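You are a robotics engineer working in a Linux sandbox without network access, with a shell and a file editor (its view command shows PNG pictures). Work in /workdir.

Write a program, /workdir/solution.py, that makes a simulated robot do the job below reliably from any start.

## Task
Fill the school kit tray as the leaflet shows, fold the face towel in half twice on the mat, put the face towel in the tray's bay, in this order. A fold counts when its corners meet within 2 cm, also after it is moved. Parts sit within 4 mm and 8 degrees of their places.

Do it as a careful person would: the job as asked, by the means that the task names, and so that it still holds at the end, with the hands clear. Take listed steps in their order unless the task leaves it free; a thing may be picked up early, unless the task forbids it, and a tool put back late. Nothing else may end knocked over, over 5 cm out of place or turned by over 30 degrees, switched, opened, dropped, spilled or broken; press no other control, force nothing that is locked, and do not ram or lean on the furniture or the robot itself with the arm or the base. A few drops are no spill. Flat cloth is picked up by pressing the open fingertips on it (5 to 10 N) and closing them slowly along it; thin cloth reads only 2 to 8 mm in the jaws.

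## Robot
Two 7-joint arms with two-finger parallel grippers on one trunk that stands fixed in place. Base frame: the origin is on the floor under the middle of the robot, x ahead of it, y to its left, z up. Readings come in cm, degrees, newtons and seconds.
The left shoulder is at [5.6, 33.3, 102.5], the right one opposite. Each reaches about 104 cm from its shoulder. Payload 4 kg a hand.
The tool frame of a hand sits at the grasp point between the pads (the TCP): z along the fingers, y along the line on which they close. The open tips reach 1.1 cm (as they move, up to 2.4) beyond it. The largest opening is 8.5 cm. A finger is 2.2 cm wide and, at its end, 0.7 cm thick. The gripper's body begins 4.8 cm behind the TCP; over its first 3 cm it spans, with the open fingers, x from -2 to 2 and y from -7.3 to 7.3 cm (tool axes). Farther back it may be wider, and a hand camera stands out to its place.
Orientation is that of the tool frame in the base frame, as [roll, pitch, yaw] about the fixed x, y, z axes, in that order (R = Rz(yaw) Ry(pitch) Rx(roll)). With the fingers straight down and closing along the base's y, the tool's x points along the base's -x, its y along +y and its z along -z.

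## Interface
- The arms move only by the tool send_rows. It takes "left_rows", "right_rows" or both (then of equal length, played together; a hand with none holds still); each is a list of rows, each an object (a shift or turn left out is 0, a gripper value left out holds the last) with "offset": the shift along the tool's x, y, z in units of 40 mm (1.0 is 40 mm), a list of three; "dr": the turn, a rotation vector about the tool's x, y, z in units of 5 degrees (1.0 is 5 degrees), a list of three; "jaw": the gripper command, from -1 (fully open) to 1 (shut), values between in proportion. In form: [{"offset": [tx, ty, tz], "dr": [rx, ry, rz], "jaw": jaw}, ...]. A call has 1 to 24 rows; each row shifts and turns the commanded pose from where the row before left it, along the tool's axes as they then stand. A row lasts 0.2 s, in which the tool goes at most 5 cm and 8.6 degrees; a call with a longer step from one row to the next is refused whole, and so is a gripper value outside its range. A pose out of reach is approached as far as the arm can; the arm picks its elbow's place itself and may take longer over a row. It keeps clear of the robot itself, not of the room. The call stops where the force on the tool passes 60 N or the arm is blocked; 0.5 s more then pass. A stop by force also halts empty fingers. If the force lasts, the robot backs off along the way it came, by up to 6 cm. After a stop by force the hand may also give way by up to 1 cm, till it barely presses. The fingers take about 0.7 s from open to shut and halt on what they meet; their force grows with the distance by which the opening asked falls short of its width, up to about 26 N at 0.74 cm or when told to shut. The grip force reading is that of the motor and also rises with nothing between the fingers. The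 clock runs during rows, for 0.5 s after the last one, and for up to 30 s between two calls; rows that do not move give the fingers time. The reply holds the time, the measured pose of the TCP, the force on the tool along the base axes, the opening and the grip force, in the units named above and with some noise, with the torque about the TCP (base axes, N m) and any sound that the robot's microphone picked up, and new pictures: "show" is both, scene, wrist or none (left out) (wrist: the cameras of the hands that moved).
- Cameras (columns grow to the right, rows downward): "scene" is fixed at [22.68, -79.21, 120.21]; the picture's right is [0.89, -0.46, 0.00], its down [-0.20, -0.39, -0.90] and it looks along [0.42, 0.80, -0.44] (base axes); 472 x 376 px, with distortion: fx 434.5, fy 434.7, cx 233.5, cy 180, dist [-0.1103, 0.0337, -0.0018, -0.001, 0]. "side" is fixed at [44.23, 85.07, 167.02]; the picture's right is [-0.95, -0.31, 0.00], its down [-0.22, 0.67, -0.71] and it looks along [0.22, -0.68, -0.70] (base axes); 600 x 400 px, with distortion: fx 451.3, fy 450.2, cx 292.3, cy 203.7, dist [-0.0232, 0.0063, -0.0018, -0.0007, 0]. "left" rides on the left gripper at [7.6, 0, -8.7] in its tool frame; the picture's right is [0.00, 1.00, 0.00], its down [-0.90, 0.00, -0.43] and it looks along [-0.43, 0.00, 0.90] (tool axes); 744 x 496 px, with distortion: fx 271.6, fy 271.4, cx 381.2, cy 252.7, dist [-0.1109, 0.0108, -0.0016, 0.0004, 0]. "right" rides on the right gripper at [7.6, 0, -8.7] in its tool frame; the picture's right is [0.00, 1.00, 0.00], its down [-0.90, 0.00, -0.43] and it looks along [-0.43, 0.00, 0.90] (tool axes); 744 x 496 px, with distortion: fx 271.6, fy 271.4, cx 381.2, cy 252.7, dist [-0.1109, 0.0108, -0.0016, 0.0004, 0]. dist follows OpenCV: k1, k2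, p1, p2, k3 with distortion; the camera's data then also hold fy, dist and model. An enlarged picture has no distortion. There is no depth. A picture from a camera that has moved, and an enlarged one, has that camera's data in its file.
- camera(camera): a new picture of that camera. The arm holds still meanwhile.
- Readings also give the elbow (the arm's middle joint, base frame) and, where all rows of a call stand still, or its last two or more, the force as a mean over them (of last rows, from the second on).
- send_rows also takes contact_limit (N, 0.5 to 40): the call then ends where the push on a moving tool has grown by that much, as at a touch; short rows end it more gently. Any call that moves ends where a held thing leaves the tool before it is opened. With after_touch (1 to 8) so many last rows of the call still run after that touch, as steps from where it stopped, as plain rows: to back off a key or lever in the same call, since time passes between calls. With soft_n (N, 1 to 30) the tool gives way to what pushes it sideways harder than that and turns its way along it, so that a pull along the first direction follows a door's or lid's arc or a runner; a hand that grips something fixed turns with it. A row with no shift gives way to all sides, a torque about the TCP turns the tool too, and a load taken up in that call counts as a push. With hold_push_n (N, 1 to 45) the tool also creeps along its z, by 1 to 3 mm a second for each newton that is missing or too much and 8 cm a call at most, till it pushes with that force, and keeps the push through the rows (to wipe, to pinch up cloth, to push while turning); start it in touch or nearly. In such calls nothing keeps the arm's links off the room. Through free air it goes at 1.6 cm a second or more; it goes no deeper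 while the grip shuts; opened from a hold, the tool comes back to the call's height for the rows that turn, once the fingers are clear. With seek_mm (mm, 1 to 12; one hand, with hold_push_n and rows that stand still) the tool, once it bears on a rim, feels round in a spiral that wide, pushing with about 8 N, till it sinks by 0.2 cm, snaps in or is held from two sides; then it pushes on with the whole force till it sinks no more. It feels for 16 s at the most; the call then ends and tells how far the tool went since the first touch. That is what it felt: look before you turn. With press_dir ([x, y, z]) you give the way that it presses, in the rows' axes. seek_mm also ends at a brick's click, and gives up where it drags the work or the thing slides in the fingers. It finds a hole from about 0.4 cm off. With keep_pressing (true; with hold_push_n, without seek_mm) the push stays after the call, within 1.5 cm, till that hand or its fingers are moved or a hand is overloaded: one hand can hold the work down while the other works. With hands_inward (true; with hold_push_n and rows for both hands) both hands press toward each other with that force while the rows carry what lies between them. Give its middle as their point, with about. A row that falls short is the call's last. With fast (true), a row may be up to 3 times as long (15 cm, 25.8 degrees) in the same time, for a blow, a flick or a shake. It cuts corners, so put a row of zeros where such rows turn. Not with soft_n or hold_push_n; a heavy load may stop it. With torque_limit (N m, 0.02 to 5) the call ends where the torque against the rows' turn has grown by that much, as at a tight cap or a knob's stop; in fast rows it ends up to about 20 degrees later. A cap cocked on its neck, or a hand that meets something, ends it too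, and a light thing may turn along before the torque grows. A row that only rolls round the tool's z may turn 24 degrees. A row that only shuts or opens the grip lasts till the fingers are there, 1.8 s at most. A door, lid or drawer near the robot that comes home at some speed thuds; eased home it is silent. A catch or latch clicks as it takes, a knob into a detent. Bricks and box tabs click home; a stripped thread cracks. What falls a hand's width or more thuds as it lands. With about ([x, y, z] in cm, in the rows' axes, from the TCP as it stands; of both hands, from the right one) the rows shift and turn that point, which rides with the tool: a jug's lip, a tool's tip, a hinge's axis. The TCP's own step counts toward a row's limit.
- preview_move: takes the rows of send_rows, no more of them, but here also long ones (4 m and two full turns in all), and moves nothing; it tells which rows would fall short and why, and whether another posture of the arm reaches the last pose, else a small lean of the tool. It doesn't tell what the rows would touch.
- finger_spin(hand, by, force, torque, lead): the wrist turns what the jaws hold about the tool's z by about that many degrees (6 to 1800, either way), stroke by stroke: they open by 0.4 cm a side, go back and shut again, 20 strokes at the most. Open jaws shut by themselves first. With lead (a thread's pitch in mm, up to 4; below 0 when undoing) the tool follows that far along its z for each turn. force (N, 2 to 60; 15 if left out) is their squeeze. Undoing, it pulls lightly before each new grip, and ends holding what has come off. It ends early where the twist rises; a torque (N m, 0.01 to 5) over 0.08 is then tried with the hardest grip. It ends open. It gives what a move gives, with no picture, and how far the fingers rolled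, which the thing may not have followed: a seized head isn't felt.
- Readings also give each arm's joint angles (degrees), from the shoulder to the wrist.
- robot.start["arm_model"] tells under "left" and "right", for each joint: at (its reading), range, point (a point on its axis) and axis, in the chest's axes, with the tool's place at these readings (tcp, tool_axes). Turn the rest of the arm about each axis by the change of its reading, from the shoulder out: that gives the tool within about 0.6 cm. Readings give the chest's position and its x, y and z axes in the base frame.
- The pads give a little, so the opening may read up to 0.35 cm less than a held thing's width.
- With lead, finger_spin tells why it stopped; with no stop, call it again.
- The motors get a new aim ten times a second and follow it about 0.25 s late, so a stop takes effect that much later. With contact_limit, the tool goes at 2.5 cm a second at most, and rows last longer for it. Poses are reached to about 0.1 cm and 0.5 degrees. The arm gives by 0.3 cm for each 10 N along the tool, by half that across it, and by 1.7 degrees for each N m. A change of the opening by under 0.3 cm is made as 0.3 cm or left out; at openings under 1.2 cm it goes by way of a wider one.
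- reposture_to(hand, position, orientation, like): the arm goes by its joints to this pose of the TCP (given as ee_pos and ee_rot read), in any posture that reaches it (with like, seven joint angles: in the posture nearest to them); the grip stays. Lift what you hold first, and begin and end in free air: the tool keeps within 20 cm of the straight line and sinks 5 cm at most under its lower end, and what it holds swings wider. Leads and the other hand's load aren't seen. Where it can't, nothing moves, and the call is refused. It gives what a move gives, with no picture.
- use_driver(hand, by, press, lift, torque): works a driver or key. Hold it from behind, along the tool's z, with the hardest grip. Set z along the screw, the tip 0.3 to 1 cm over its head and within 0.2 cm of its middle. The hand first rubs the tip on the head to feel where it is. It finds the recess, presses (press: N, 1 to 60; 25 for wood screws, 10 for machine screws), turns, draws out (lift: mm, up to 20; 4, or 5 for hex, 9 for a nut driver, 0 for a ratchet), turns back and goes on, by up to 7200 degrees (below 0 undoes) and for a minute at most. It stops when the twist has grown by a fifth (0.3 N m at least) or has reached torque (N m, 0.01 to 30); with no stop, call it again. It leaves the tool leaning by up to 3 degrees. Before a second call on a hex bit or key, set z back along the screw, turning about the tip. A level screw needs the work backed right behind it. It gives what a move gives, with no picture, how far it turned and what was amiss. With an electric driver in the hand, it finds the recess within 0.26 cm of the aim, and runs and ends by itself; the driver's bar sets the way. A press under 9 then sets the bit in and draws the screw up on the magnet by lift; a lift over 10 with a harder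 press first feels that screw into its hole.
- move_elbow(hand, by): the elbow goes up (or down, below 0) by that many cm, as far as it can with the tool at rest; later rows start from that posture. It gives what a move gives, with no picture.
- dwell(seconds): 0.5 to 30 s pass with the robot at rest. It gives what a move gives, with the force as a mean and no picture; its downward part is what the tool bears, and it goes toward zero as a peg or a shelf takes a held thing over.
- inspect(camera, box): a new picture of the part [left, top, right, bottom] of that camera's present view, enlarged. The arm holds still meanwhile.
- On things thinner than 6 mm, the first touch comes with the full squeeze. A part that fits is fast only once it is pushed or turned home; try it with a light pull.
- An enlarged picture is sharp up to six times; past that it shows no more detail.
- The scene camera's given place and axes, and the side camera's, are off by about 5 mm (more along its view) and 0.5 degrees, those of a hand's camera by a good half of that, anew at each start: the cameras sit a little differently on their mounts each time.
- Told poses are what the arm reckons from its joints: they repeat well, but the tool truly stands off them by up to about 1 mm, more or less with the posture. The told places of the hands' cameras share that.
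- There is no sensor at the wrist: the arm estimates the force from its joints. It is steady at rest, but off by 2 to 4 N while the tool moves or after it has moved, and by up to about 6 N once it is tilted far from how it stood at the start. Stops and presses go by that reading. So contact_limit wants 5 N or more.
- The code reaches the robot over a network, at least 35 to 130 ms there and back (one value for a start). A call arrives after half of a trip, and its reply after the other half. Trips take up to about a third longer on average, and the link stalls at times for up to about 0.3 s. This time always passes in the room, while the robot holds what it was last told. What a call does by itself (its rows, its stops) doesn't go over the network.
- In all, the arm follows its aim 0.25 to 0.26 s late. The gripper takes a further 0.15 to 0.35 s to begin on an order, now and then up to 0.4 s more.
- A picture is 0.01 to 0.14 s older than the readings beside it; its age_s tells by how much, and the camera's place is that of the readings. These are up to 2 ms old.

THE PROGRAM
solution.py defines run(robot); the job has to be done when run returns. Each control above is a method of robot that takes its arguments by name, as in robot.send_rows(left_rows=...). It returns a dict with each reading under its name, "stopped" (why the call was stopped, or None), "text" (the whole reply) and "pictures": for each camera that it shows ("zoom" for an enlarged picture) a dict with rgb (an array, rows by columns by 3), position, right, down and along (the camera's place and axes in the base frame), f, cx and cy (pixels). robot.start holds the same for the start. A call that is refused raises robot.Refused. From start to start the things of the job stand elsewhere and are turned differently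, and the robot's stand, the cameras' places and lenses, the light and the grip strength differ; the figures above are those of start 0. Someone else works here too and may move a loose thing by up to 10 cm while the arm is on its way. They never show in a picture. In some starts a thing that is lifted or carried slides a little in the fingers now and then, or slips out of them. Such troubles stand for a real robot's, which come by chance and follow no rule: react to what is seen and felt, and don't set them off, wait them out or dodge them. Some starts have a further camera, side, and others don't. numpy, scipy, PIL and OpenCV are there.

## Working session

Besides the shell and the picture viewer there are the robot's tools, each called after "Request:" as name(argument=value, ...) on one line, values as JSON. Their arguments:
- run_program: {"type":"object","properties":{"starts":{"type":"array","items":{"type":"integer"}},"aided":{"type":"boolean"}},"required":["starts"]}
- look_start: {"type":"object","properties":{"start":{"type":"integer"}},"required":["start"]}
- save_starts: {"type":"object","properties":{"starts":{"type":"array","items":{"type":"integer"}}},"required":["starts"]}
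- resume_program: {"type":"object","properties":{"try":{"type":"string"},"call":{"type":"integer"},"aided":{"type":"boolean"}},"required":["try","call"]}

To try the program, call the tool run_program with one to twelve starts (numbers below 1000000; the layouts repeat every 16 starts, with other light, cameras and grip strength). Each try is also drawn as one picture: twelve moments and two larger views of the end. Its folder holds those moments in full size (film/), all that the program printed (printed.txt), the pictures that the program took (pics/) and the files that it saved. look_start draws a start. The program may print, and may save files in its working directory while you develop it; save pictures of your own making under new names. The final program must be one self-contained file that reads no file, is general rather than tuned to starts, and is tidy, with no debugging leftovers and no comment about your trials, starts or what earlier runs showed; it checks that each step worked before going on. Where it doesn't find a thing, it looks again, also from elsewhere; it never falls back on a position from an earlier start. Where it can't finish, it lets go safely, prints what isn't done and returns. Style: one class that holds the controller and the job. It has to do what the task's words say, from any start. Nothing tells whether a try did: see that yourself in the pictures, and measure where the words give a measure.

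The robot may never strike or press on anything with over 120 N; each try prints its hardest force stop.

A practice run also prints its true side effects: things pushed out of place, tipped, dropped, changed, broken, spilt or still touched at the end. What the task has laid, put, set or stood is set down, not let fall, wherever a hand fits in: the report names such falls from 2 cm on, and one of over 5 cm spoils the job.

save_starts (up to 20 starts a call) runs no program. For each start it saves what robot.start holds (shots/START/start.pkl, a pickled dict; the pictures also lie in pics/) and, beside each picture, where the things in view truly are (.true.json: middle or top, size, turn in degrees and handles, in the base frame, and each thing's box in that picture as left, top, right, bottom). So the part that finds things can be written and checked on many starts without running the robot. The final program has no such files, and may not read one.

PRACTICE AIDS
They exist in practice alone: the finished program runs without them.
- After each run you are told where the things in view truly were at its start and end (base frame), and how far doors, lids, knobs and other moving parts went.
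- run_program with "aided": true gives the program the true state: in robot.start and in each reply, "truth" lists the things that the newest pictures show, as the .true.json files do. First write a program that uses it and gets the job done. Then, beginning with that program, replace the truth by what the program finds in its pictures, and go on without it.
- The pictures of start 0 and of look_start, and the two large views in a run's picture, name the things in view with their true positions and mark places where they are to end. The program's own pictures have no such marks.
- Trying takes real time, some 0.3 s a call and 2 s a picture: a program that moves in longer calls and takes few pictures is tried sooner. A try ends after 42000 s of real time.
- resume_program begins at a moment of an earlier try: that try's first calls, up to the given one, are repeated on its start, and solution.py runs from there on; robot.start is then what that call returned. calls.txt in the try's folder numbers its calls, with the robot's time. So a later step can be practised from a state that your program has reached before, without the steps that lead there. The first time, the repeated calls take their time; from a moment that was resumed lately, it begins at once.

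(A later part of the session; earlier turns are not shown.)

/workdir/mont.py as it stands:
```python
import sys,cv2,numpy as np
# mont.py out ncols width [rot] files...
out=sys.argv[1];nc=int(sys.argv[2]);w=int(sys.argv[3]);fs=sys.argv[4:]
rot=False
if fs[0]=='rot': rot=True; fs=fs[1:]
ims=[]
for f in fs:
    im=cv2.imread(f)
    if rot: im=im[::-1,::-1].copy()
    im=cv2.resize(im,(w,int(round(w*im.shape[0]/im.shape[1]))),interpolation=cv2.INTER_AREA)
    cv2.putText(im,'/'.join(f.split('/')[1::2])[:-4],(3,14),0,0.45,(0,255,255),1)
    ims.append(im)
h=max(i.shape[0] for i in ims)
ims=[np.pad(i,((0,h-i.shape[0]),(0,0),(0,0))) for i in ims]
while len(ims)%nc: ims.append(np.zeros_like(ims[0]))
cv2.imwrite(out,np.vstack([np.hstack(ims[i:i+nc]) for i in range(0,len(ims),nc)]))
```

View /workdir/v/m.png

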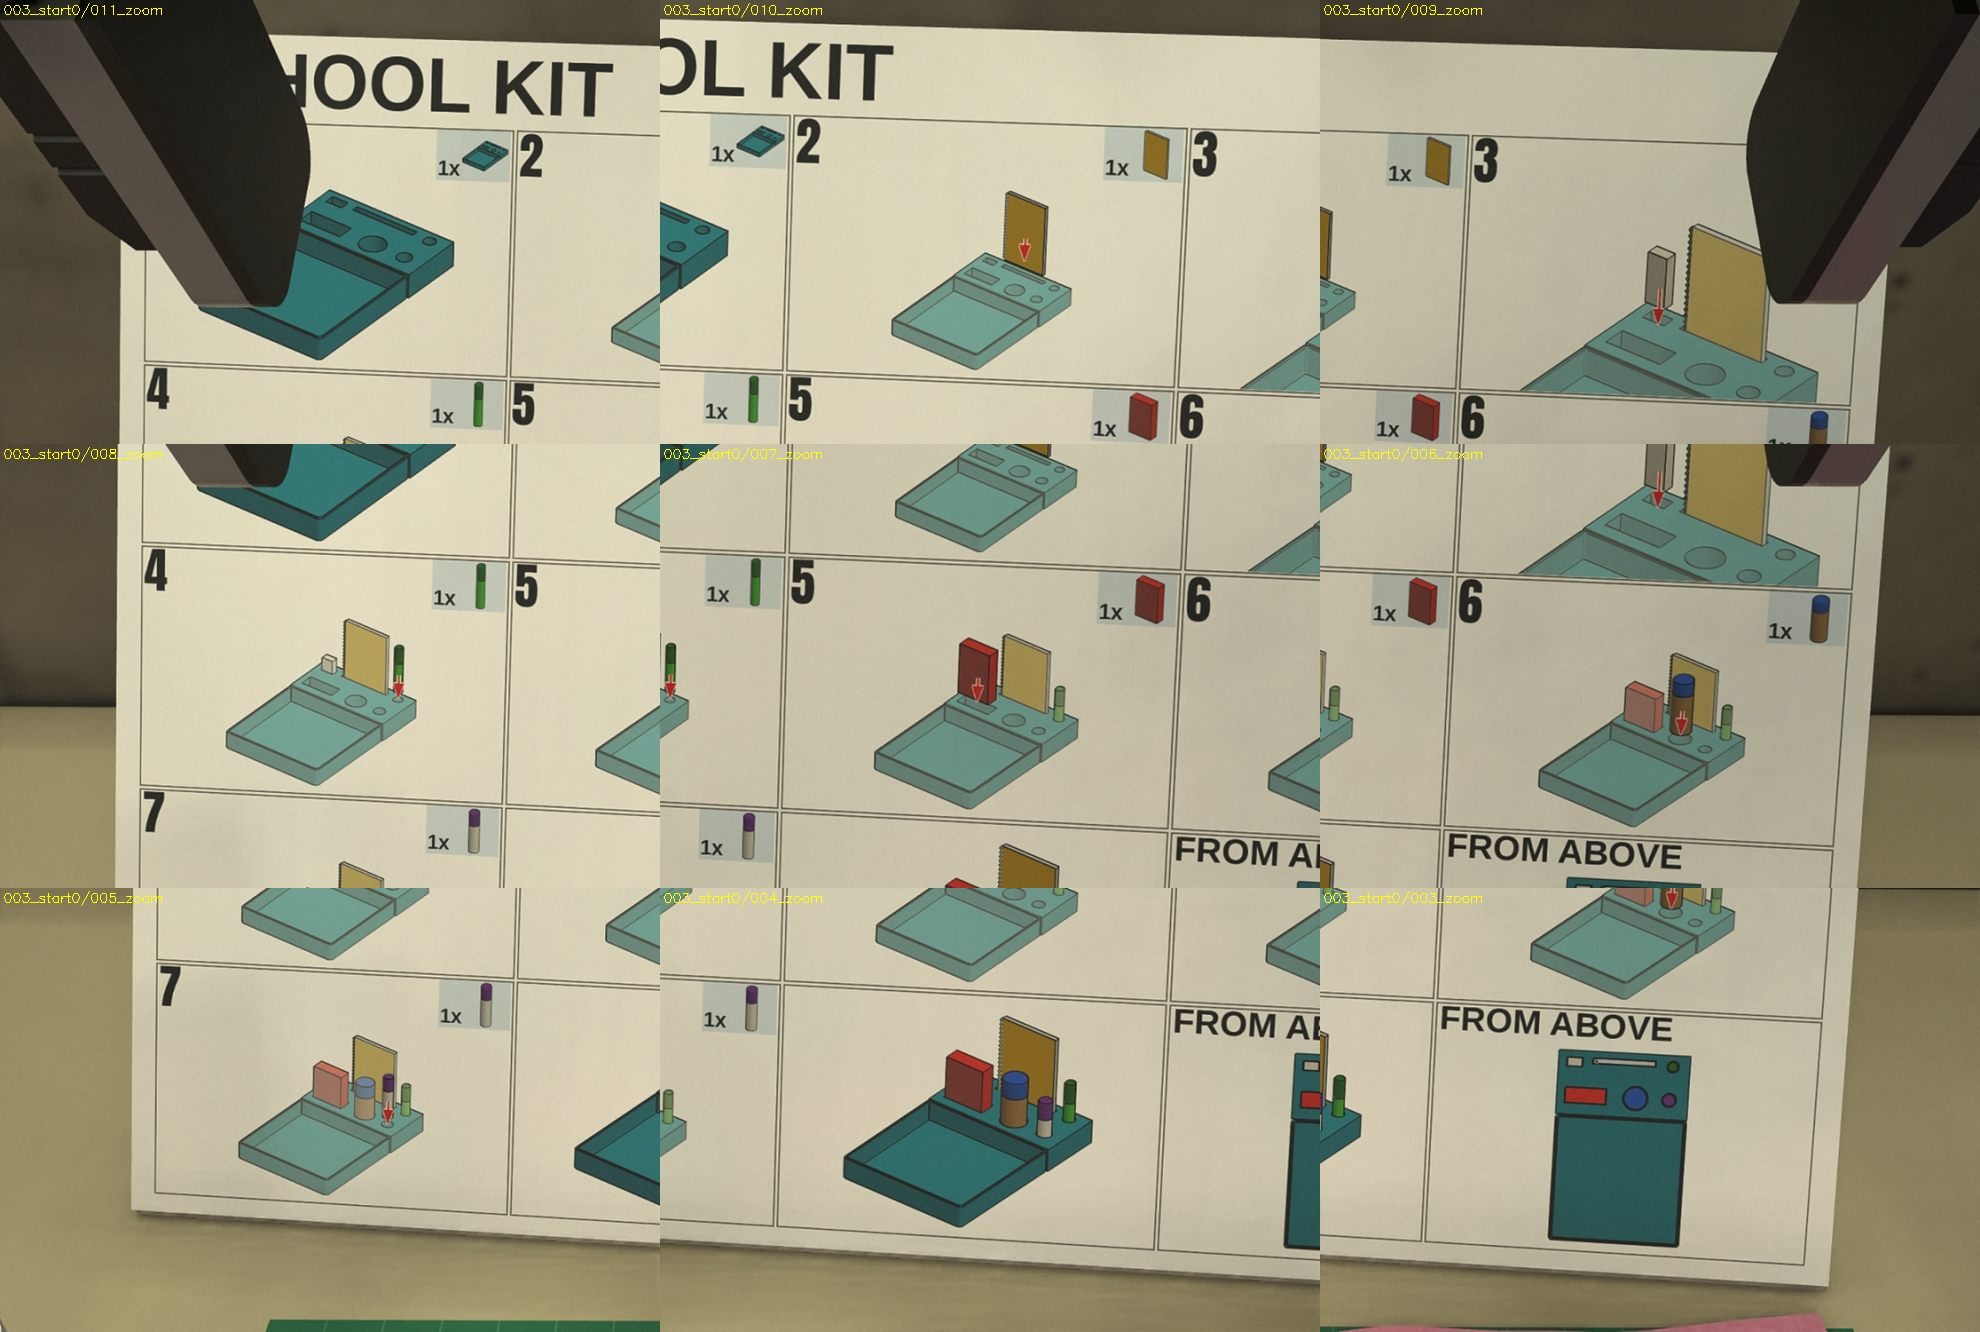

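View /workdir/v/m2.png

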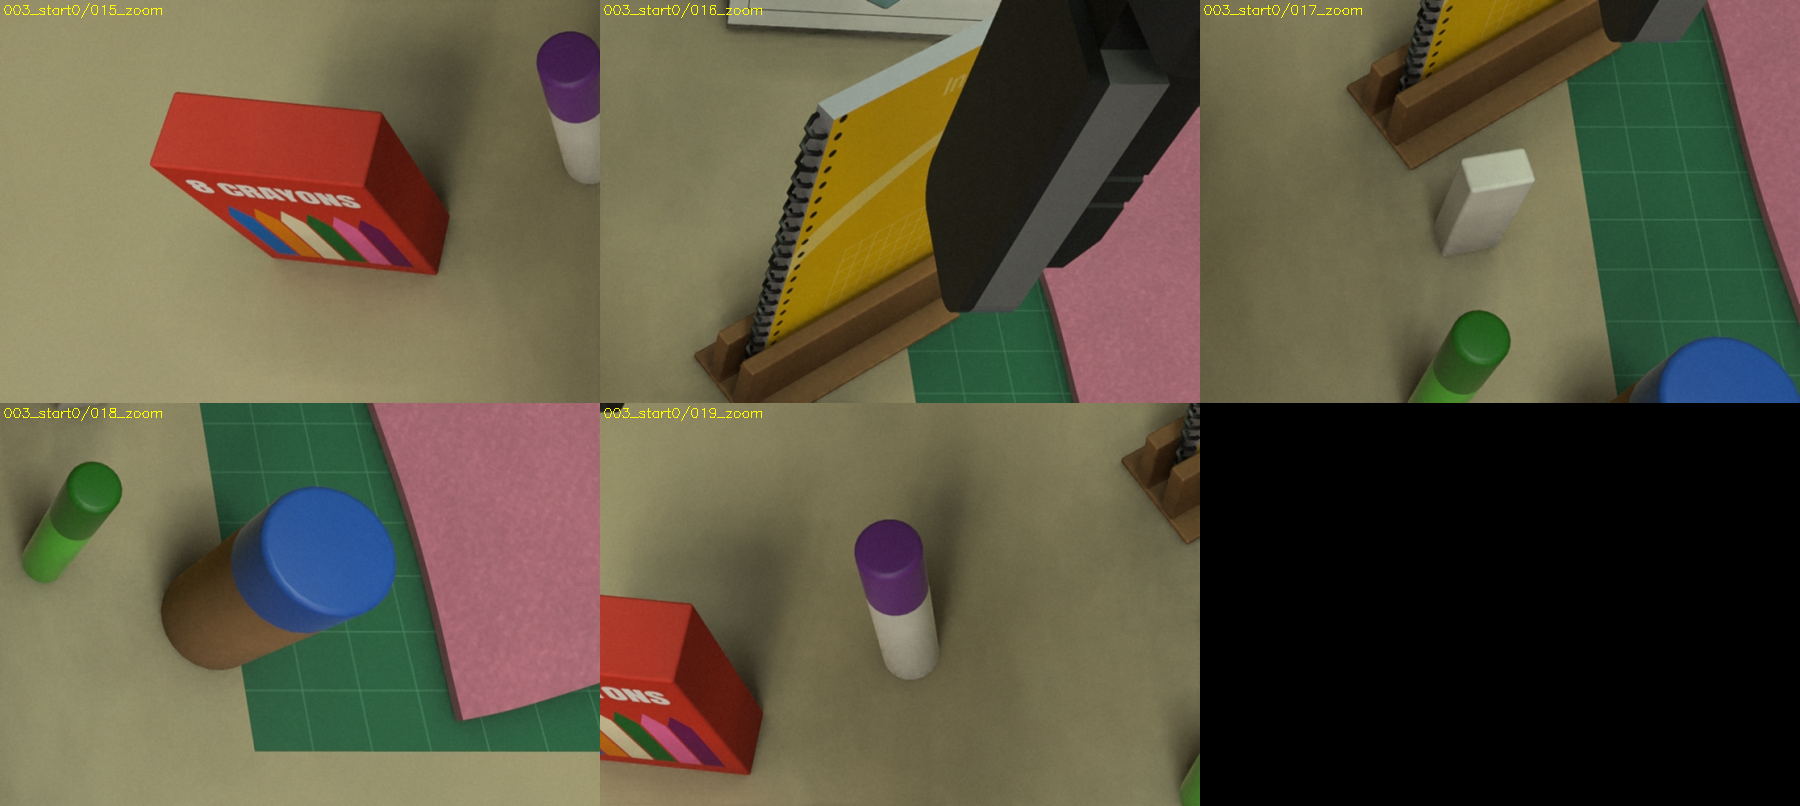

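```bash
cd /workdir; python3 mont.py v/m.png 2 900 runs/003_start0/pics/{021_zoom,022_scene,026_left,027_scene}.png
cat > geo.py <<'E'
import numpy as np, cv2, pickle
def ray(p,uv):
    uv=np.atleast_2d(np.array(uv,float))
    K=np.array([[p['f'],0,p['cx']],[0,p.get('fy',p['f']),p['cy']],[0,0,1]])
    n=cv2.undistortPoints(uv[:,None],K,np.array(p.get('dist',np.zeros(5)),float))[:,0]
    return n[:,:1]*p['right']+n[:,1:]*p['down']+p['along']
def onz(p,uv,z):
    d=ray(p,uv); return p['position']+d*((z-p['position'][2])/d[:,2:])
def proj(p,P):
    d=np.atleast_2d(P)-p['position']
    c=np.stack([d@p['right'],d@p['down'],d@p['along']],1)
    K=np.array([[p['f'],0,p['cx']],[0,p.get('fy',p['f']),p['cy']],[0,0,1]])
    return cv2.projectPoints(c,np.zeros(3),np.zeros(3),K,np.array(p.get('dist',np.zeros(5)),float))[0][:,0]
def ortho(p,x0,x1,y0,y1,z,res):
    xs=np.arange(x1,x0,-res);ys=np.arange(y1,y0,-res)
    X,Y=np.meshgrid(xs,ys,indexing='ij')
    uv=proj(p,np.stack([X.ravel(),Y.ravel(),np.full(X.size,z)],1)).reshape(X.shape+(2,)).astype(np.float32)
    return cv2.remap(p['rgb'],uv[...,0],uv[...,1],cv2.INTER_LINEAR)
E
python3 -c "
from geo import *
r=pickle.load(open('runs/002_start0/tray2z.pkl','rb')); p=r['pictures']['zoom']
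print({k:v for k,v in p.items() if k!='rgb'},p['rgb'].shape)
print(r['truth'][-3:])
pts={'block':[(6,131),(660,133),(615,411),(62,409)],'crayon':[(409,187),(614,188),(603,265),(408,264)],'slot':[(200,363),(476,364),(474,387),(202,386)],'eraser':[(516,349),(589,349),(585,387),(514,386)],'tube':[(212,222),(332,224),(270,167),(275,281)],'glue':[(78,222),(149,227),(110,192),(118,258)],'hl':[(101,364),(154,368),(124,343),(131,389)]}
for k,v in pts.items(): print(k,np.round(onz(p,v,76.5)[:,:2]-[70.6,-31],2).tolist())
"

```

```text
{'position': array([ 69.57, -29.44, 101.42]), 'right': array([-2.0e-04,  1.0e+00, -3.1e-03]), 'down': array([0.8804, 0.0016, 0.4744]), 'along': array([ 0.4744, -0.0026, -0.8804]), 'f': 823.1, 'cx': 375.9, 'cy': 353.5, 'age_s': 0.102} (500, 744, 3)
[{'name': 'purple notebook pack', 'centre': [17.5, 93.5, 83.9], 'size': [10.0, 3.0, 14.7], 'yaw': 0.0, 'tilt': 0, 'foot_top_z': [76.6, 91.3]}, {'name': 'blue notebook pack', 'centre': [17.5, 99.5, 83.9], 'size': [10.0, 3.0, 14.7], 'yaw': 0.0, 'tilt': 0, 'foot_top_z': [76.6, 91.3]}, {'name': 'leaflet', 'centre': [101.0, 3.3, 86.3], 'size': [42.0, 19.3, 26.5], 'yaw': -94.0, 'tilt': 0, 'foot_top_z': [73.0, 99.5]}]
block [[4.82, -9.63], [4.86, 10.01], [14.71, 10.02], [14.67, -9.73]]
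crayon [[6.53, 2.51], [6.56, 8.87], [9.12, 8.86], [9.09, 2.53]]
slot [[12.78, -4.61], [12.8, 4.95], [13.73, 4.93], [13.71, -4.63]]
eraser [[12.21, 6.29], [12.21, 8.79], [13.72, 8.83], [13.69, 6.34]]
tube [[7.67, -3.71], [7.74, 0.09], [5.91, -1.76], [9.7, -1.83]]
glue [[7.68, -7.96], [7.84, -5.73], [6.7, -6.79], [8.9, -6.87]]
hl [[12.83, -8.04], [12.98, -6.22], [12.01, -7.13], [13.84, -7.14]]
```

View /workdir/v/m.png

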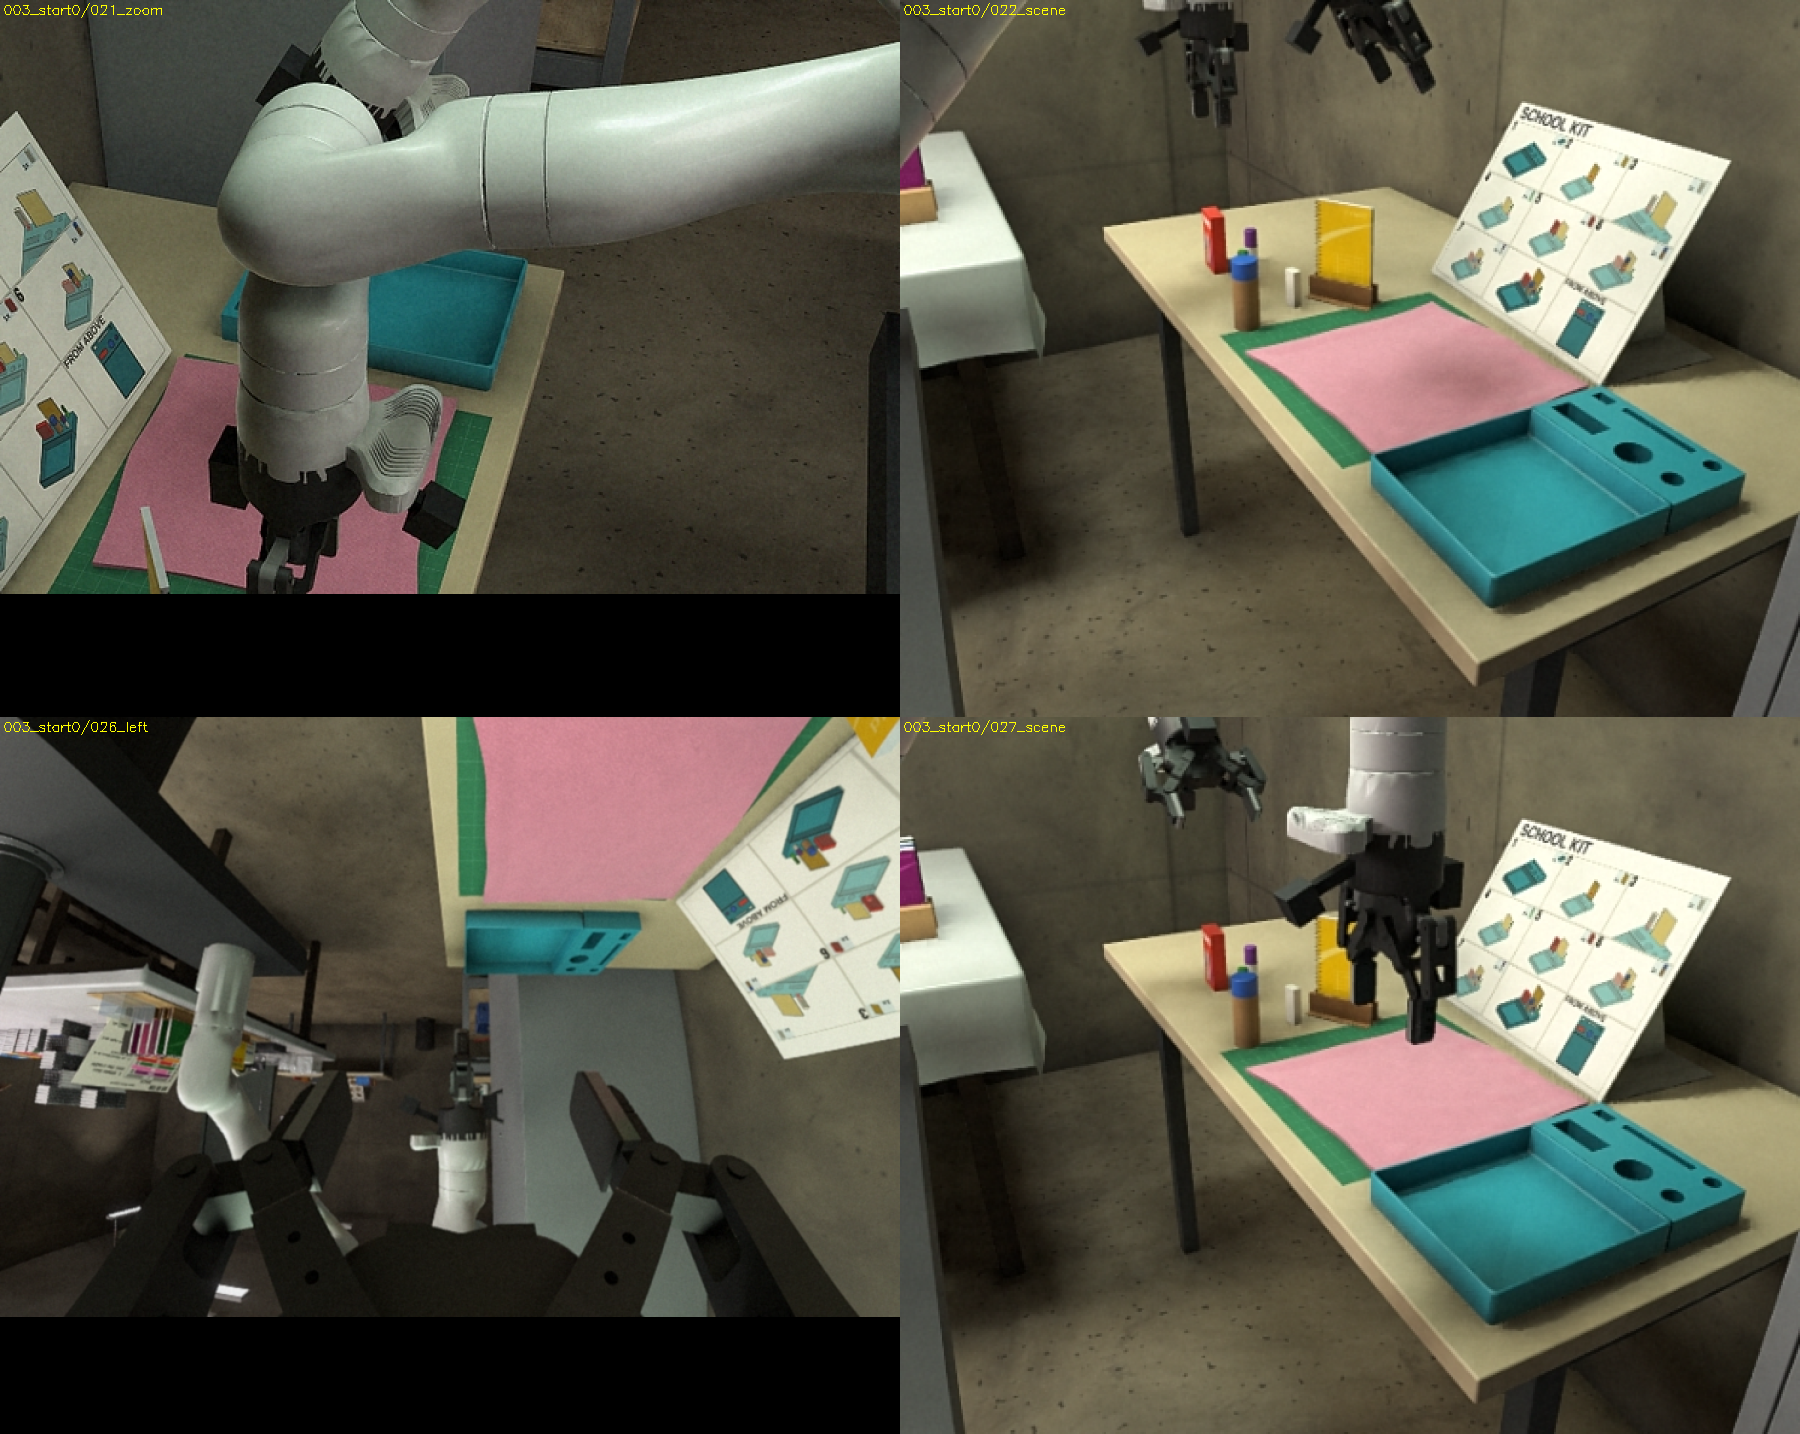

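```bash
cd /workdir; cat > base.py <<'E'
import numpy as np, cv2, pickle, time
from scipy.spatial.transform import Rotation as Rot
np.set_printoptions(suppress=True, precision=2, linewidth=160)

def rz(a): return Rot.from_euler('z', a, degrees=True).as_matrix()
def ry(a): return Rot.from_euler('y', a, degrees=True).as_matrix()
def rx(a): return Rot.from_euler('x', a, degrees=True).as_matrix()
def tool(az, lean=0.0, spin=0.0):
    """fingers lean toward azimuth az; spin 0: camera on the far/upper side, closing across"""
    return rz(az) @ ry(-lean) @ np.diag([1., -1, -1]) @ rz(spin)

class Arm:
    def __init__(s, m, chest):
        s.at = np.radians(m['at']); s.lim = np.radians(m['range'])
        s.pt = np.array(m['point']) + chest; s.ax = np.array(m['axis']); s.ax /= np.linalg.norm(s.ax, axis=1)[:, None]
        s.tcp = np.array(m['tcp']) + chest
        s.R = Rot.from_matrix(np.array(m['tool_axes']).T).as_matrix()
    def fk(s, q):
        R = np.eye(3); t = np.zeros(3); P = []; A = []
        Rs = Rot.from_rotvec(s.ax * (q - s.at)[:, None]).as_matrix()
        for i in range(7):
            P.append(R @ s.pt[i] + t); A.append(R @ s.ax[i])
            t = t + R @ (s.pt[i] - Rs[i] @ s.pt[i]); R = R @ Rs[i]
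        return R @ s.tcp + t, R @ s.R, np.array(P), np.array(A)
    def ik(s, p, R, q, it=60):
        q = q.copy()
        for _ in range(it):
            pp, RR, P, A = s.fk(q)
            e = np.r_[p - pp, 30 * Rot.from_matrix(R @ RR.T).as_rotvec()]
            if np.linalg.norm(e) < 0.02: return q
            J = np.vstack([np.cross(A, pp - P).T, 30 * A.T])
            dq = J.T @ np.linalg.solve(J @ J.T + 4 * np.eye(6), e)
            q = np.clip(q + dq * min(1, 0.4 / np.abs(dq).max()), s.lim[:, 0] + .02, s.lim[:, 1] - .02)
        return None

class B:
    def __init__(s, robot, model=None):
        s.r = robot; s.last = robot.start; s.n = 0
        m = robot.start.get('arm_model')
        if m: s.arm = {h: Arm(m[h], np.array(robot.start['chest position'])) for h in ('left', 'right')}
    def pose(s, h):
        return np.array(s.last[h + '_ee_pos'], float), Rot.from_euler('xyz', s.last[h + '_ee_rot'], degrees=True).as_matrix()
    def rows(s, p0, R0, p1, R1, step=4.5, dstep=8.0, n=None):
        rv = Rot.from_matrix(R0.T @ R1).as_rotvec()
        if n is None:
            n = int(max(1, np.ceil(np.linalg.norm(p1 - p0) / step), np.ceil(np.degrees(np.linalg.norm(rv)) / dstep)))
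        out = []; R = R0
        for i in range(n):
            out.append({'offset': (R.T @ (p1 - p0) / n / 4).tolist(), 'dr': (np.degrees(rv) / n / 5).tolist()})
            R = R @ Rot.from_rotvec(rv / n).as_matrix()
        return out
    def rep(s, h, p=None, R=None, tag=''):
        p1, R1 = s.pose(h)
        e = '' if p is None else f'err {p1 - p} {np.degrees(Rot.from_matrix(R1 @ R.T).as_rotvec())}'
        extra = [l for l in s.last['text'].split('\n') if not l.startswith(('left_', 'right_', 'time', 'chest')) and 'joints allow' not in l]
        print(tag, h, 'at', p1, e, 'F', s.last[h + '_contact_force'], 'w', s.last[h+'_grip_width'], s.last[h+'_grip_force'], 'q', np.round(s.last[h + '_joint angles']).astype(int).tolist(), 't', s.last['time'], s.last['stopped'] or '', *extra)
    def move(s, h, p, R=None, jaw=None, step=4.5, dstep=8.0, **kw):
        p0, R0 = s.pose(h)
        if R is None: R = R0
        p = np.array(p, float)
        rows = s.rows(p0, R0, p, R, step, dstep)
        if jaw is not None: rows[0]['jaw'] = jaw
        while rows:
            s.last = s.r.send_rows(**{h + '_rows': rows[:24]}, **kw); rows = rows[24:]
            if s.last['stopped']: break
        s.rep(h, p, R)
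        return s.last
    def path(s, paths, **kw):
        """paths: {hand: [(p,R),...]} one row per pose"""
        rows = {}
        for h, ps in paths.items():
            p0, R0 = s.pose(h); rows[h] = []
            for p, R in ps:
                rows[h] += s.rows(p0, R0, np.array(p), R, n=1); p0, R0 = np.array(p), R
        n = len(next(iter(rows.values())))
        for i in range(0, n, 24):
            s.last = s.r.send_rows(**{h + '_rows': r[i:i + 24] for h, r in rows.items()}, **kw)
            if s.last['stopped']: break
        for h, ps in paths.items(): s.rep(h, *ps[-1])
    def repost(s, h, p, R):
        a = s.arm[h]; p = np.array(p, float)
        q = np.radians(s.last[h + '_joint angles']); best = None
        for j7 in (-2, -1, 0, 1, 2):
            q[6] = j7
            qq = a.ik(p, R, q)
            if qq is not None and (best is None or abs(qq[6]) < abs(best[6])): best = qq
        s.last = s.r.reposture_to(hand=h, position=p.tolist(), orientation=Rot.from_matrix(R).as_euler('xyz', degrees=True).tolist(), like=np.degrees(best).tolist())
        s.rep(h, p, R, 'repost')
    def jaw(s, h, j):
        s.last = s.r.send_rows(**{h + '_rows': [{'jaw': j}]}); s.rep(h, tag=f'jaw {j}'); return s.last
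    def save(s, name, obj):
        pickle.dump(obj, open(name + '.pkl', 'wb'))
    def pic(s, cam, name=None):
        r = s.r.camera(camera=cam); s.last = r
        if name: s.save(name, r)
        return r['pictures'][cam]
    def zoom(s, cam, box, name=None):
        r = s.r.inspect(camera=cam, box=[int(v) for v in box]); s.last = r
        if name: s.save(name, r)
        return r['pictures']['zoom']
    def truth(s, name):
        return next((t for t in s.last.get('truth', []) if t['name'] == name), None)
def px(p, P):
    d = np.array(P) - p['position']
    return np.array([p['cx'] + p['f'] * d @ p['right'] / (d @ p['along']), p['cy'] + p['f'] * d @ p['down'] / (d @ p['along'])])
E
cat base.py > solution.py; cat >> solution.py <<'E'

def run(robot):
    b = B(robot)
    # right hand posed for the left camera, which looks level along -y
    b.repost('right', [60, -15, 100], tool(0, 0, 0))
    Rl = tool(-90, 90 - 25.5, 180)
    b.move('left', [55, 30, 110], tool(0, 0, 180))
    b.move('left', [60, 22, 108], Rl)
    p = b.pic('left')
    u, v = px(p, [60, -15, 108])
    box = [u - 140, v - 95, u + 140, v + 95]
    b.zoom('left', box, 'side_open')
    b.move('right', [60, -15, 100], tool(90, 0, 0))
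    b.zoom('left', box, 'front_open')
    u, v = px(p, [60, -15, 103]); box = [u - 66, v - 44, u + 66, v + 44]
    for j in (-1, -0.5, 0, 0.25, 0.5, 0.75, 1):
        b.jaw('right', j)
        b.zoom('left', box, f'front_{j}')
    b.move('right', [60, -15, 100], tool(0, 0, 0))
    b.zoom('left', box, 'side_closed')
    b.move('left', [50, 35, 108], tool(0, 0, 180))
    # light pull on the tray's near wall
    b.move('right', [60, -31, 85], tool(0, 0, 0))
    b.move('right', [60, -31, 77], tool(0, 0, 0))
    b.pic('scene'); print(b.truth("tray's bay"), b.truth('kit tray'))
    b.move('right', [55, -31, 77], tool(0, 0, 0), step=0.3, contact_limit=15)
    b.pic('scene'); print(b.truth("tray's bay"), b.truth('kit tray'))
    b.move('right', [62, -31, 77], tool(0, 0, 0))
    b.move('right', [62, -31, 74], tool(0, 0, 0), step=0.3, contact_limit=6)
    b.move('right', [62, -31, 90], tool(0, 0, 0))
E
```

```text
(no output)
```

Request:
run_program(starts=[0], aided=true)

```text
start 0: the program crashed; ended at 17 s after 5 calls; force stops 0; side effects: none; picture: runs/004_start0/film.png
truly, at the start (base frame, cm): crayon box middle [63.2, 43.5, 77.7], turned 84.0 degrees; yellow squared notebook middle [75.3, 21.7, 80.6], turned -58.0 degrees; eraser middle [67.9, 23.2, 75.8], turned -79.0 degrees; pencil tube middle [59.0, 19.3, 78.0], turned -161.0 degrees; glue stick middle [66.3, 35.3, 77.2], turned -83.0 degrees; highlighter middle [61.1, 25.2, 77.5], turned -78.0 degrees; face towel middle [72.7, -2.7, 73.3], its own corners [[55.6, 11.4, 73.3], [58.6, -18.7, 73.4], [88.8, -16.3, 73.3], [85.9, 13.8, 73.6]], 100% lying open; mat top [71.6, 0.5, 73.0], turned -90.0 degrees; tray's bay top [65.6, -31.0, 73.4], turned -90.0 degrees; tall riser middle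 [18.0, 85.5, 79.0], turned 0.0 degrees; purple notebook pack middle [17.5, 93.5, 83.9], turned 0.0 degrees; blue notebook pack middle [17.5, 99.5, 83.9], turned 0.0 degrees
truly, at the end (base frame, cm): crayon box middle [63.2, 43.5, 77.7], turned 84.0 degrees; yellow squared notebook middle [75.3, 21.7, 80.6], turned -58.0 degrees; eraser middle [67.9, 23.2, 75.8], turned -79.0 degrees; pencil tube middle [59.0, 19.3, 78.0], turned -161.0 degrees; glue stick middle [66.3, 35.3, 77.2], turned -83.0 degrees; highlighter middle [61.1, 25.2, 77.5], turned -78.0 degrees; face towel middle [72.7, -2.7, 73.3], its own corners [[55.6, 11.4, 73.3], [58.6, -18.7, 73.4], [88.8, -16.3, 73.3], [85.9, 13.8, 73.6]], 100% lying open; mat top [71.6, 0.5, 73.0], turned -90.0 degrees; tray's bay top [65.6, -31.0, 73.4], turned -90.0 degrees; kit tray middle [70.6, -31.0, 74.7], turned -90.0 degrees; notebook stand middle [75.3, 21.7, 74.6], turned -58.0 degrees
repost right at [ 59.98 -14.99  99.99] err [-0.02  0.01 -0.01] [-0.  -0.   0.2] F [0.3, 1.4, 0.3] w 8.52 0.0 q [13, 38, -10, 60, 6, 82, -22] t 9.4 
 left at [ 54.94  30.1  110.02] err [-0.06  0.1   0.02] [-0.  -0.   0.1] F [-0.3, -0.4, 0.7] w 8.52 0.2 q [17, 25, 24, 66, -10, 91, -175] t 12.9 
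 left at [ 59.93  21.78 107.92] err [-0.07 -0.22 -0.08] [-0.3  -0.13 -0.03] F [-2.1, 0.8, -1.7] w 8.52 0.0 q [-20, 42, -4, 73, -58, 92, -62] t 17.0 
Traceback (most recent call last):
  File "solution.py", line 118, in run
    b.move('right', [60, -15, 100], tool(90, 0, 0))
    ~~~~~~^^^^^^^^^^^^^^^^^^^^^^^^^^^^^^^^^^^^^^^^^
  File "solution.py", line 58, in move
    p0, R0 = s.pose(h)
             ~~~~~~^^^
  File "solution.py", line 42, in pose
    return np.array(s.last[h + '_ee_pos'], float), Rot.from_euler('xyz', s.last[h + '_ee_rot'], degrees=True).as_matrix()
                    ~~~~~~^^^^^^^^^^^^^^^
KeyError: 'right_ee_pos'
```

```bash
cd /workdir; sed -i 's/; s.last = r$/; s.last = {**s.last, **r}/' base.py solution.py; python3 -c "
import pickle;r=pickle.load(open('runs/004_start0/side_open.pkl','rb'));print(r.keys(),r['text'])"
```

```text
dict_keys(['stopped', 'text', '2.51 times; it has an f, cx and cy of its own', 'truth', 'pictures']) 2.51 times; it has an f, cx and cy of its own
```

Request:
run_program(starts=[0], aided=true)

```text
start 0: the program ran to its end; ended at 46 s after 32 calls; force stops 0; side effects: none; picture: runs/005_start0/film.png
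truly, at the start (base frame, cm): crayon box middle [63.2, 43.5, 77.7], turned 84.0 degrees; yellow squared notebook middle [75.3, 21.7, 80.6], turned -58.0 degrees; eraser middle [67.9, 23.2, 75.8], turned -79.0 degrees; pencil tube middle [59.0, 19.3, 78.0], turned -161.0 degrees; glue stick middle [66.3, 35.3, 77.2], turned -83.0 degrees; highlighter middle [61.1, 25.2, 77.5], turned -78.0 degrees; face towel middle [72.7, -2.7, 73.3], its own corners [[55.6, 11.4, 73.3], [58.6, -18.7, 73.4], [88.8, -16.3, 73.3], [85.9, 13.8, 73.6]], 100% lying open; mat top [71.6, 0.5, 73.0], turned -90.0 degrees; tray's bay top [65.6, -31.0, 73.4], turned -90.0 degrees; tall riser middle [18.0, 85.5, 79.0], turned 0.0 degrees; purple notebook pack middle [17.5, 93.5, 83.9], turned 0.0 degrees; blue notebook pack middle [17.5, 99.5, 83.9], turned 0.0 degrees
truly, at the end (base frame, cm): crayon box middle [63.2, 43.5, 77.7], turned 84.0 degrees; yellow squared notebook middle [75.3, 21.7, 80.6], turned -58.0 degrees; eraser middle [67.9, 23.2, 75.8], turned -79.0 degrees; pencil tube middle [59.0, 19.3, 78.0], turned -161.0 degrees; glue stick middle [66.3, 35.3, 77.2], turned -83.0 degrees; highlighter middle [61.1, 25.2, 77.5], turned -78.0 degrees; face towel middle [72.7, -2.7, 73.3], its own corners [[55.6, 11.4, 73.3], [58.6, -18.7, 73.4], [88.8, -16.3, 73.3], [85.9, 13.8, 73.6]], 100% lying open; mat top [71.6, 0.5, 73.0], turned -90.0 degrees; tray's bay top [63.4, -31.0, 73.4], turned -90.0 degrees; kit tray middle [68.4, -31.0, 74.7], turned -90.0 degrees; notebook stand middle [75.3, 21.7, 74.6], turned -58.0 degrees
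-0.2] w 6.41 0.0 q [5, 41, -30, 60, 19, 83, 59] t 22.0 
jaw 0 right at [ 60.01 -15.04  99.85]  F [0.6, 0.5, -0.2] w 4.2 0.1 q [5, 41, -30, 60, 19, 83, 59] t 23.4 
jaw 0.25 right at [ 60.01 -15.04  99.86]  F [0.6, 0.5, -0.2] w 3.19 0.2 q [5, 41, -30, 60, 19, 83, 59] t 24.6 
jaw 0.5 right at [ 60.01 -15.04  99.85]  F [0.5, 0.6, -0.2] w 2.11 0.0 q [5, 41, -30, 60, 19, 83, 59] t 25.9 
jaw 0.75 right at [ 60.01 -15.04  99.85]  F [0.6, 0.6, -0.2] w 1.01 0.1 q [5, 41, -30, 60, 19, 83, 59] t 27.1 
jaw 1 right at [ 60.01 -15.04  99.85]  F [0.5, 0.6, -0.2] w 0.0 19.9 q [5, 41, -30, 60, 19, 83, 59] t 28.3 
 right at [ 59.95 -14.98 100.  ] err [-0.05  0.02  0.  ] [ 0.  -0.2  0.1] F [0.7, 1.1, -0.2] w 0.0 20.0 q [13, 38, -10, 61, 6, 81, -22] t 31.4 
 left at [ 50.01  35.03 108.03] err [0.01 0.03 0.03] [-0.2  0.1 -0.2] F [0.4, 0.0, 0.9] w 8.52 0.1 q [12, 18, 22, 79, -7, 84, -170] t 34.9 
 right at [ 59.9  -31.    84.94] err [-0.1   0.   -0.06] [ 0.3  0.2 -0. ] F [1.0, 0.5, 0.8] w 0.0 19.7 q [-3, 43, -9, 82, 7, 56, -7] t 36.5 
 right at [ 60.05 -31.07  77.08] err [ 0.05 -0.07  0.08] [-0.3  0.2 -0.1] F [0.7, 0.4, 0.4] w 0.0 19.7 q [-3, 50, -8, 85, 9, 46, -9] t 37.4 
{'name': "tray's bay", 'top': [65.6, -31.0, 73.4], 'size': [19.2, 19.2], 'yaw': -90.0} {'name': 'kit tray', 'centre': [70.6, -31.0, 74.7], 'size': [20.0, 30.0, 3.5], 'yaw': -90.0, 'tilt': 0, 'foot_top_z': [73.0, 76.5]}
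 right at [ 54.94 -31.05  76.97] err [-0.06 -0.05 -0.03] [-0.3 -0.1 -0. ] F [3.6, 0.1, -0.2] w 0.0 16.7 q [-3, 45, -8, 97, 10, 39, -11] t 41.4 
{'name': "tray's bay", 'top': [63.4, -31.0, 73.4], 'size': [19.2, 19.2], 'yaw': -90.0} {'name': 'kit tray', 'centre': [68.4, -31.0, 74.7], 'size': [20.0, 30.0, 3.5], 'yaw': -90.0, 'tilt': 0, 'foot_top_z': [73.0, 76.5]}
 right at [ 61.94 -31.02  76.95] err [-0.06 -0.02 -0.05] [ 0.2  0.1 -0. ] F [-0.1, 0.8, 0.2] w 0.0 19.2 q [-3, 52, -9, 81, 9, 48, -8] t 42.4 
 right at [ 62.01 -31.02  75.81] err [ 0.01 -0.02  1.81] [ 0.2 -0.1 -0.1] F [0.1, 1.0, 2.5] w 0.0 17.8 q [-3, 53, -8, 81, 9, 47, -8] t 44.4 stopped in row 7 (right hand): the force on the tool changed by as much as was asked; the commanded pose now lies on the row's line, as far along as the tool got stopped in row 7 (right hand): the force on the tool changed by as much as was asked; the commanded pose now lies on the row's line, as far along as the tool got
 right at [ 61.96 -31.    90.07] err [-0.04  0.    0.07] [ 0.2 -0.1 -0.1] F [0.5, 1.6, -0.5] w 0.0 20.0 q [-3, 41, -10, 74, 7, 65, -7] t 45.9
```

```bash
cd /workdir; cat > hand.py <<'E'
from geo import *
def plane(p,o,a,b,ra,rb,res):
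    A,Bq=np.meshgrid(np.arange(*ra,res),np.arange(rb[1],rb[0],-res))
    P=o+A.reshape(-1,1)*a+Bq.reshape(-1,1)*b
    uv=proj(p,P).reshape(A.shape+(2,)).astype(np.float32)
    im=cv2.remap(p['rgb'],uv[...,0],uv[...,1],cv2.INTER_LINEAR)
    im=(255*(im/255.)**0.55).astype(np.uint8)[:,:,::-1].copy()
    for k in range(int(ra[0]),int(ra[1])+1):
        x=int((k-ra[0])/res); 
        for m in range(int(rb[0]),int(rb[1])+1):
            y=int((rb[1]-m)/res); cv2.circle(im,(x,y),1,(0,0,255) if k and m else (0,255,0),-1)
        if k%2==0: cv2.putText(im,str(k),(x-5,im.shape[0]-4),0,0.4,(0,255,255))
    for m in range(int(rb[0]),int(rb[1])+1,2): cv2.putText(im,str(m),(2,int((rb[1]-m)/res)+4),0,0.4,(0,255,255))
    return im
L=lambda n:pickle.load(open(f'runs/005_start0/{n}.pkl','rb'))['pictures']['zoom']
o=np.array([60,-15,100.]);ex=np.array([1.,0,0]);ez=np.array([0,0,1.])
cv2.imwrite('v/m.png',np.hstack([plane(L(n),o,ex,ez,(-12,14),(-4,26),0.03) for n in('side_open','front_open')]))
o[2]=99.85
ims=[plane(L(n),o,ex,ez,(-8,8),(-4,10),0.033) for n in['front_%s'%j for j in (-1,-0.5,0,0.25,0.5,0.75,1)]+['side_closed']]
cv2.imwrite('v/m2.png',np.vstack([np.hstack(ims[:4]),np.hstack(ims[4:])]))
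E
python3 hand.py; head -20 runs/005_start0/printed.txt
```

```text
repost right at [ 60.   -14.99 100.06] err [0.   0.01 0.06] [ 0.  -0.1  0.1] F [-0.2, 1.6, -0.2] w 8.52 0.0 q [13, 38, -10, 61, 6, 81, -22] t 9.3 
 left at [ 54.95  30.09 110.03] err [-0.05  0.09  0.03] [-0.  -0.   0.1] F [-0.9, -0.5, 0.9] w 8.52 0.2 q [17, 25, 24, 66, -10, 91, -175] t 12.7 
 left at [ 60.01  21.85 108.01] err [ 0.01 -0.15  0.01] [-0.   -0.22  0.05] F [-1.8, 0.5, -1.7] w 8.52 0.1 q [-20, 41, -4, 73, -58, 92, -62] t 16.8 
 right at [ 59.97 -15.06  99.86] err [-0.03 -0.06 -0.14] [ 0.1  0.1 -0.3] F [0.8, 0.5, -0.2] w 8.52 0.0 q [5, 41, -30, 60, 19, 83, 59] t 20.0 
jaw -1 right at [ 60.01 -15.04  99.85]  F [0.5, 0.5, -0.2] w 8.52 0.1 q [5, 41, -30, 60, 19, 83, 59] t 20.8 
jaw -0.5 right at [ 60.01 -15.04  99.85]  F [0.6, 0.5, -0.2] w 6.41 0.0 q [5, 41, -30, 60, 19, 83, 59] t 22.0 
jaw 0 right at [ 60.01 -15.04  99.85]  F [0.6, 0.5, -0.2] w 4.2 0.1 q [5, 41, -30, 60, 19, 83, 59] t 23.4 
jaw 0.25 right at [ 60.01 -15.04  99.86]  F [0.6, 0.5, -0.2] w 3.19 0.2 q [5, 41, -30, 60, 19, 83, 59] t 24.6 
jaw 0.5 right at [ 60.01 -15.04  99.85]  F [0.5, 0.6, -0.2] w 2.11 0.0 q [5, 41, -30, 60, 19, 83, 59] t 25.9 
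jaw 0.75 right at [ 60.01 -15.04  99.85]  F [0.6, 0.6, -0.2] w 1.01 0.1 q [5, 41, -30, 60, 19, 83, 59] t 27.1 
jaw 1 right at [ 60.01 -15.04  99.85]  F [0.5, 0.6, -0.2] w 0.0 19.9 q [5, 41, -30, 60, 19, 83, 59] t 28.3 
 right at [ 59.95 -14.98 100.  ] err [-0.05  0.02  0.  ] [ 0.  -0.2  0.1] F [0.7, 1.1, -0.2] w 0.0 20.0 q [13, 38, -10, 61, 6, 81, -22] t 31.4 
 left at [ 50.01  35.03 108.03] err [0.01 0.03 0.03] [-0.2  0.1 -0.2] F [0.4, 0.0, 0.9] w 8.52 0.1 q [12, 18, 22, 79, -7, 84, -170] t 34.9 
 right at [ 59.9  -31.    84.94] err [-0.1   0.   -0.06] [ 0.3  0.2 -0. ] F [1.0, 0.5, 0.8] w 0.0 19.7 q [-3, 43, -9, 82, 7, 56, -7] t 36.5 
 right at [ 60.05 -31.07  77.08] err [ 0.05 -0.07  0.08] [-0.3  0.2 -0.1] F [0.7, 0.4, 0.4] w 0.0 19.7 q [-3, 50, -8, 85, 9, 46, -9] t 37.4 
{'name': "tray's bay", 'top': [65.6, -31.0, 73.4], 'size': [19.2, 19.2], 'yaw': -90.0} {'name': 'kit tray', 'centre': [70.6, -31.0, 74.7], 'size': [20.0, 30.0, 3.5], 'yaw': -90.0, 'tilt': 0, 'foot_top_z': [73.0, 76.5]}
 right at [ 54.94 -31.05  76.97] err [-0.06 -0.05 -0.03] [-0.3 -0.1 -0. ] F [3.6, 0.1, -0.2] w 0.0 16.7 q [-3, 45, -8, 97, 10, 39, -11] t 41.4 
{'name': "tray's bay", 'top': [63.4, -31.0, 73.4], 'size': [19.2, 19.2], 'yaw': -90.0} {'name': 'kit tray', 'centre': [68.4, -31.0, 74.7], 'size': [20.0, 30.0, 3.5], 'yaw': -90.0, 'tilt': 0, 'foot_top_z': [73.0, 76.5]}
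 right at [ 61.94 -31.02  76.95] err [-0.06 -0.02 -0.05] [ 0.2  0.1 -0. ] F [-0.1, 0.8, 0.2] w 0.0 19.2 q [-3, 52, -9, 81, 9, 48, -8] t 42.4 
 right at [ 62.01 -31.02  75.81] err [ 0.01 -0.02  1.81] [ 0.2 -0.1 -0.1] F [0.1, 1.0, 2.5] w 0.0 17.8 q [-3, 53, -8, 81, 9, 47, -8] t 44.4 stopped in row 7 (right hand): the force on the tool changed by as much as was asked; the commanded pose now lies on the row's line, as far along as the tool got stopped in row 7 (right hand): the force on the tool changed by as much as was asked; the commanded pose now lies on the row's line, as far along as the tool got
```

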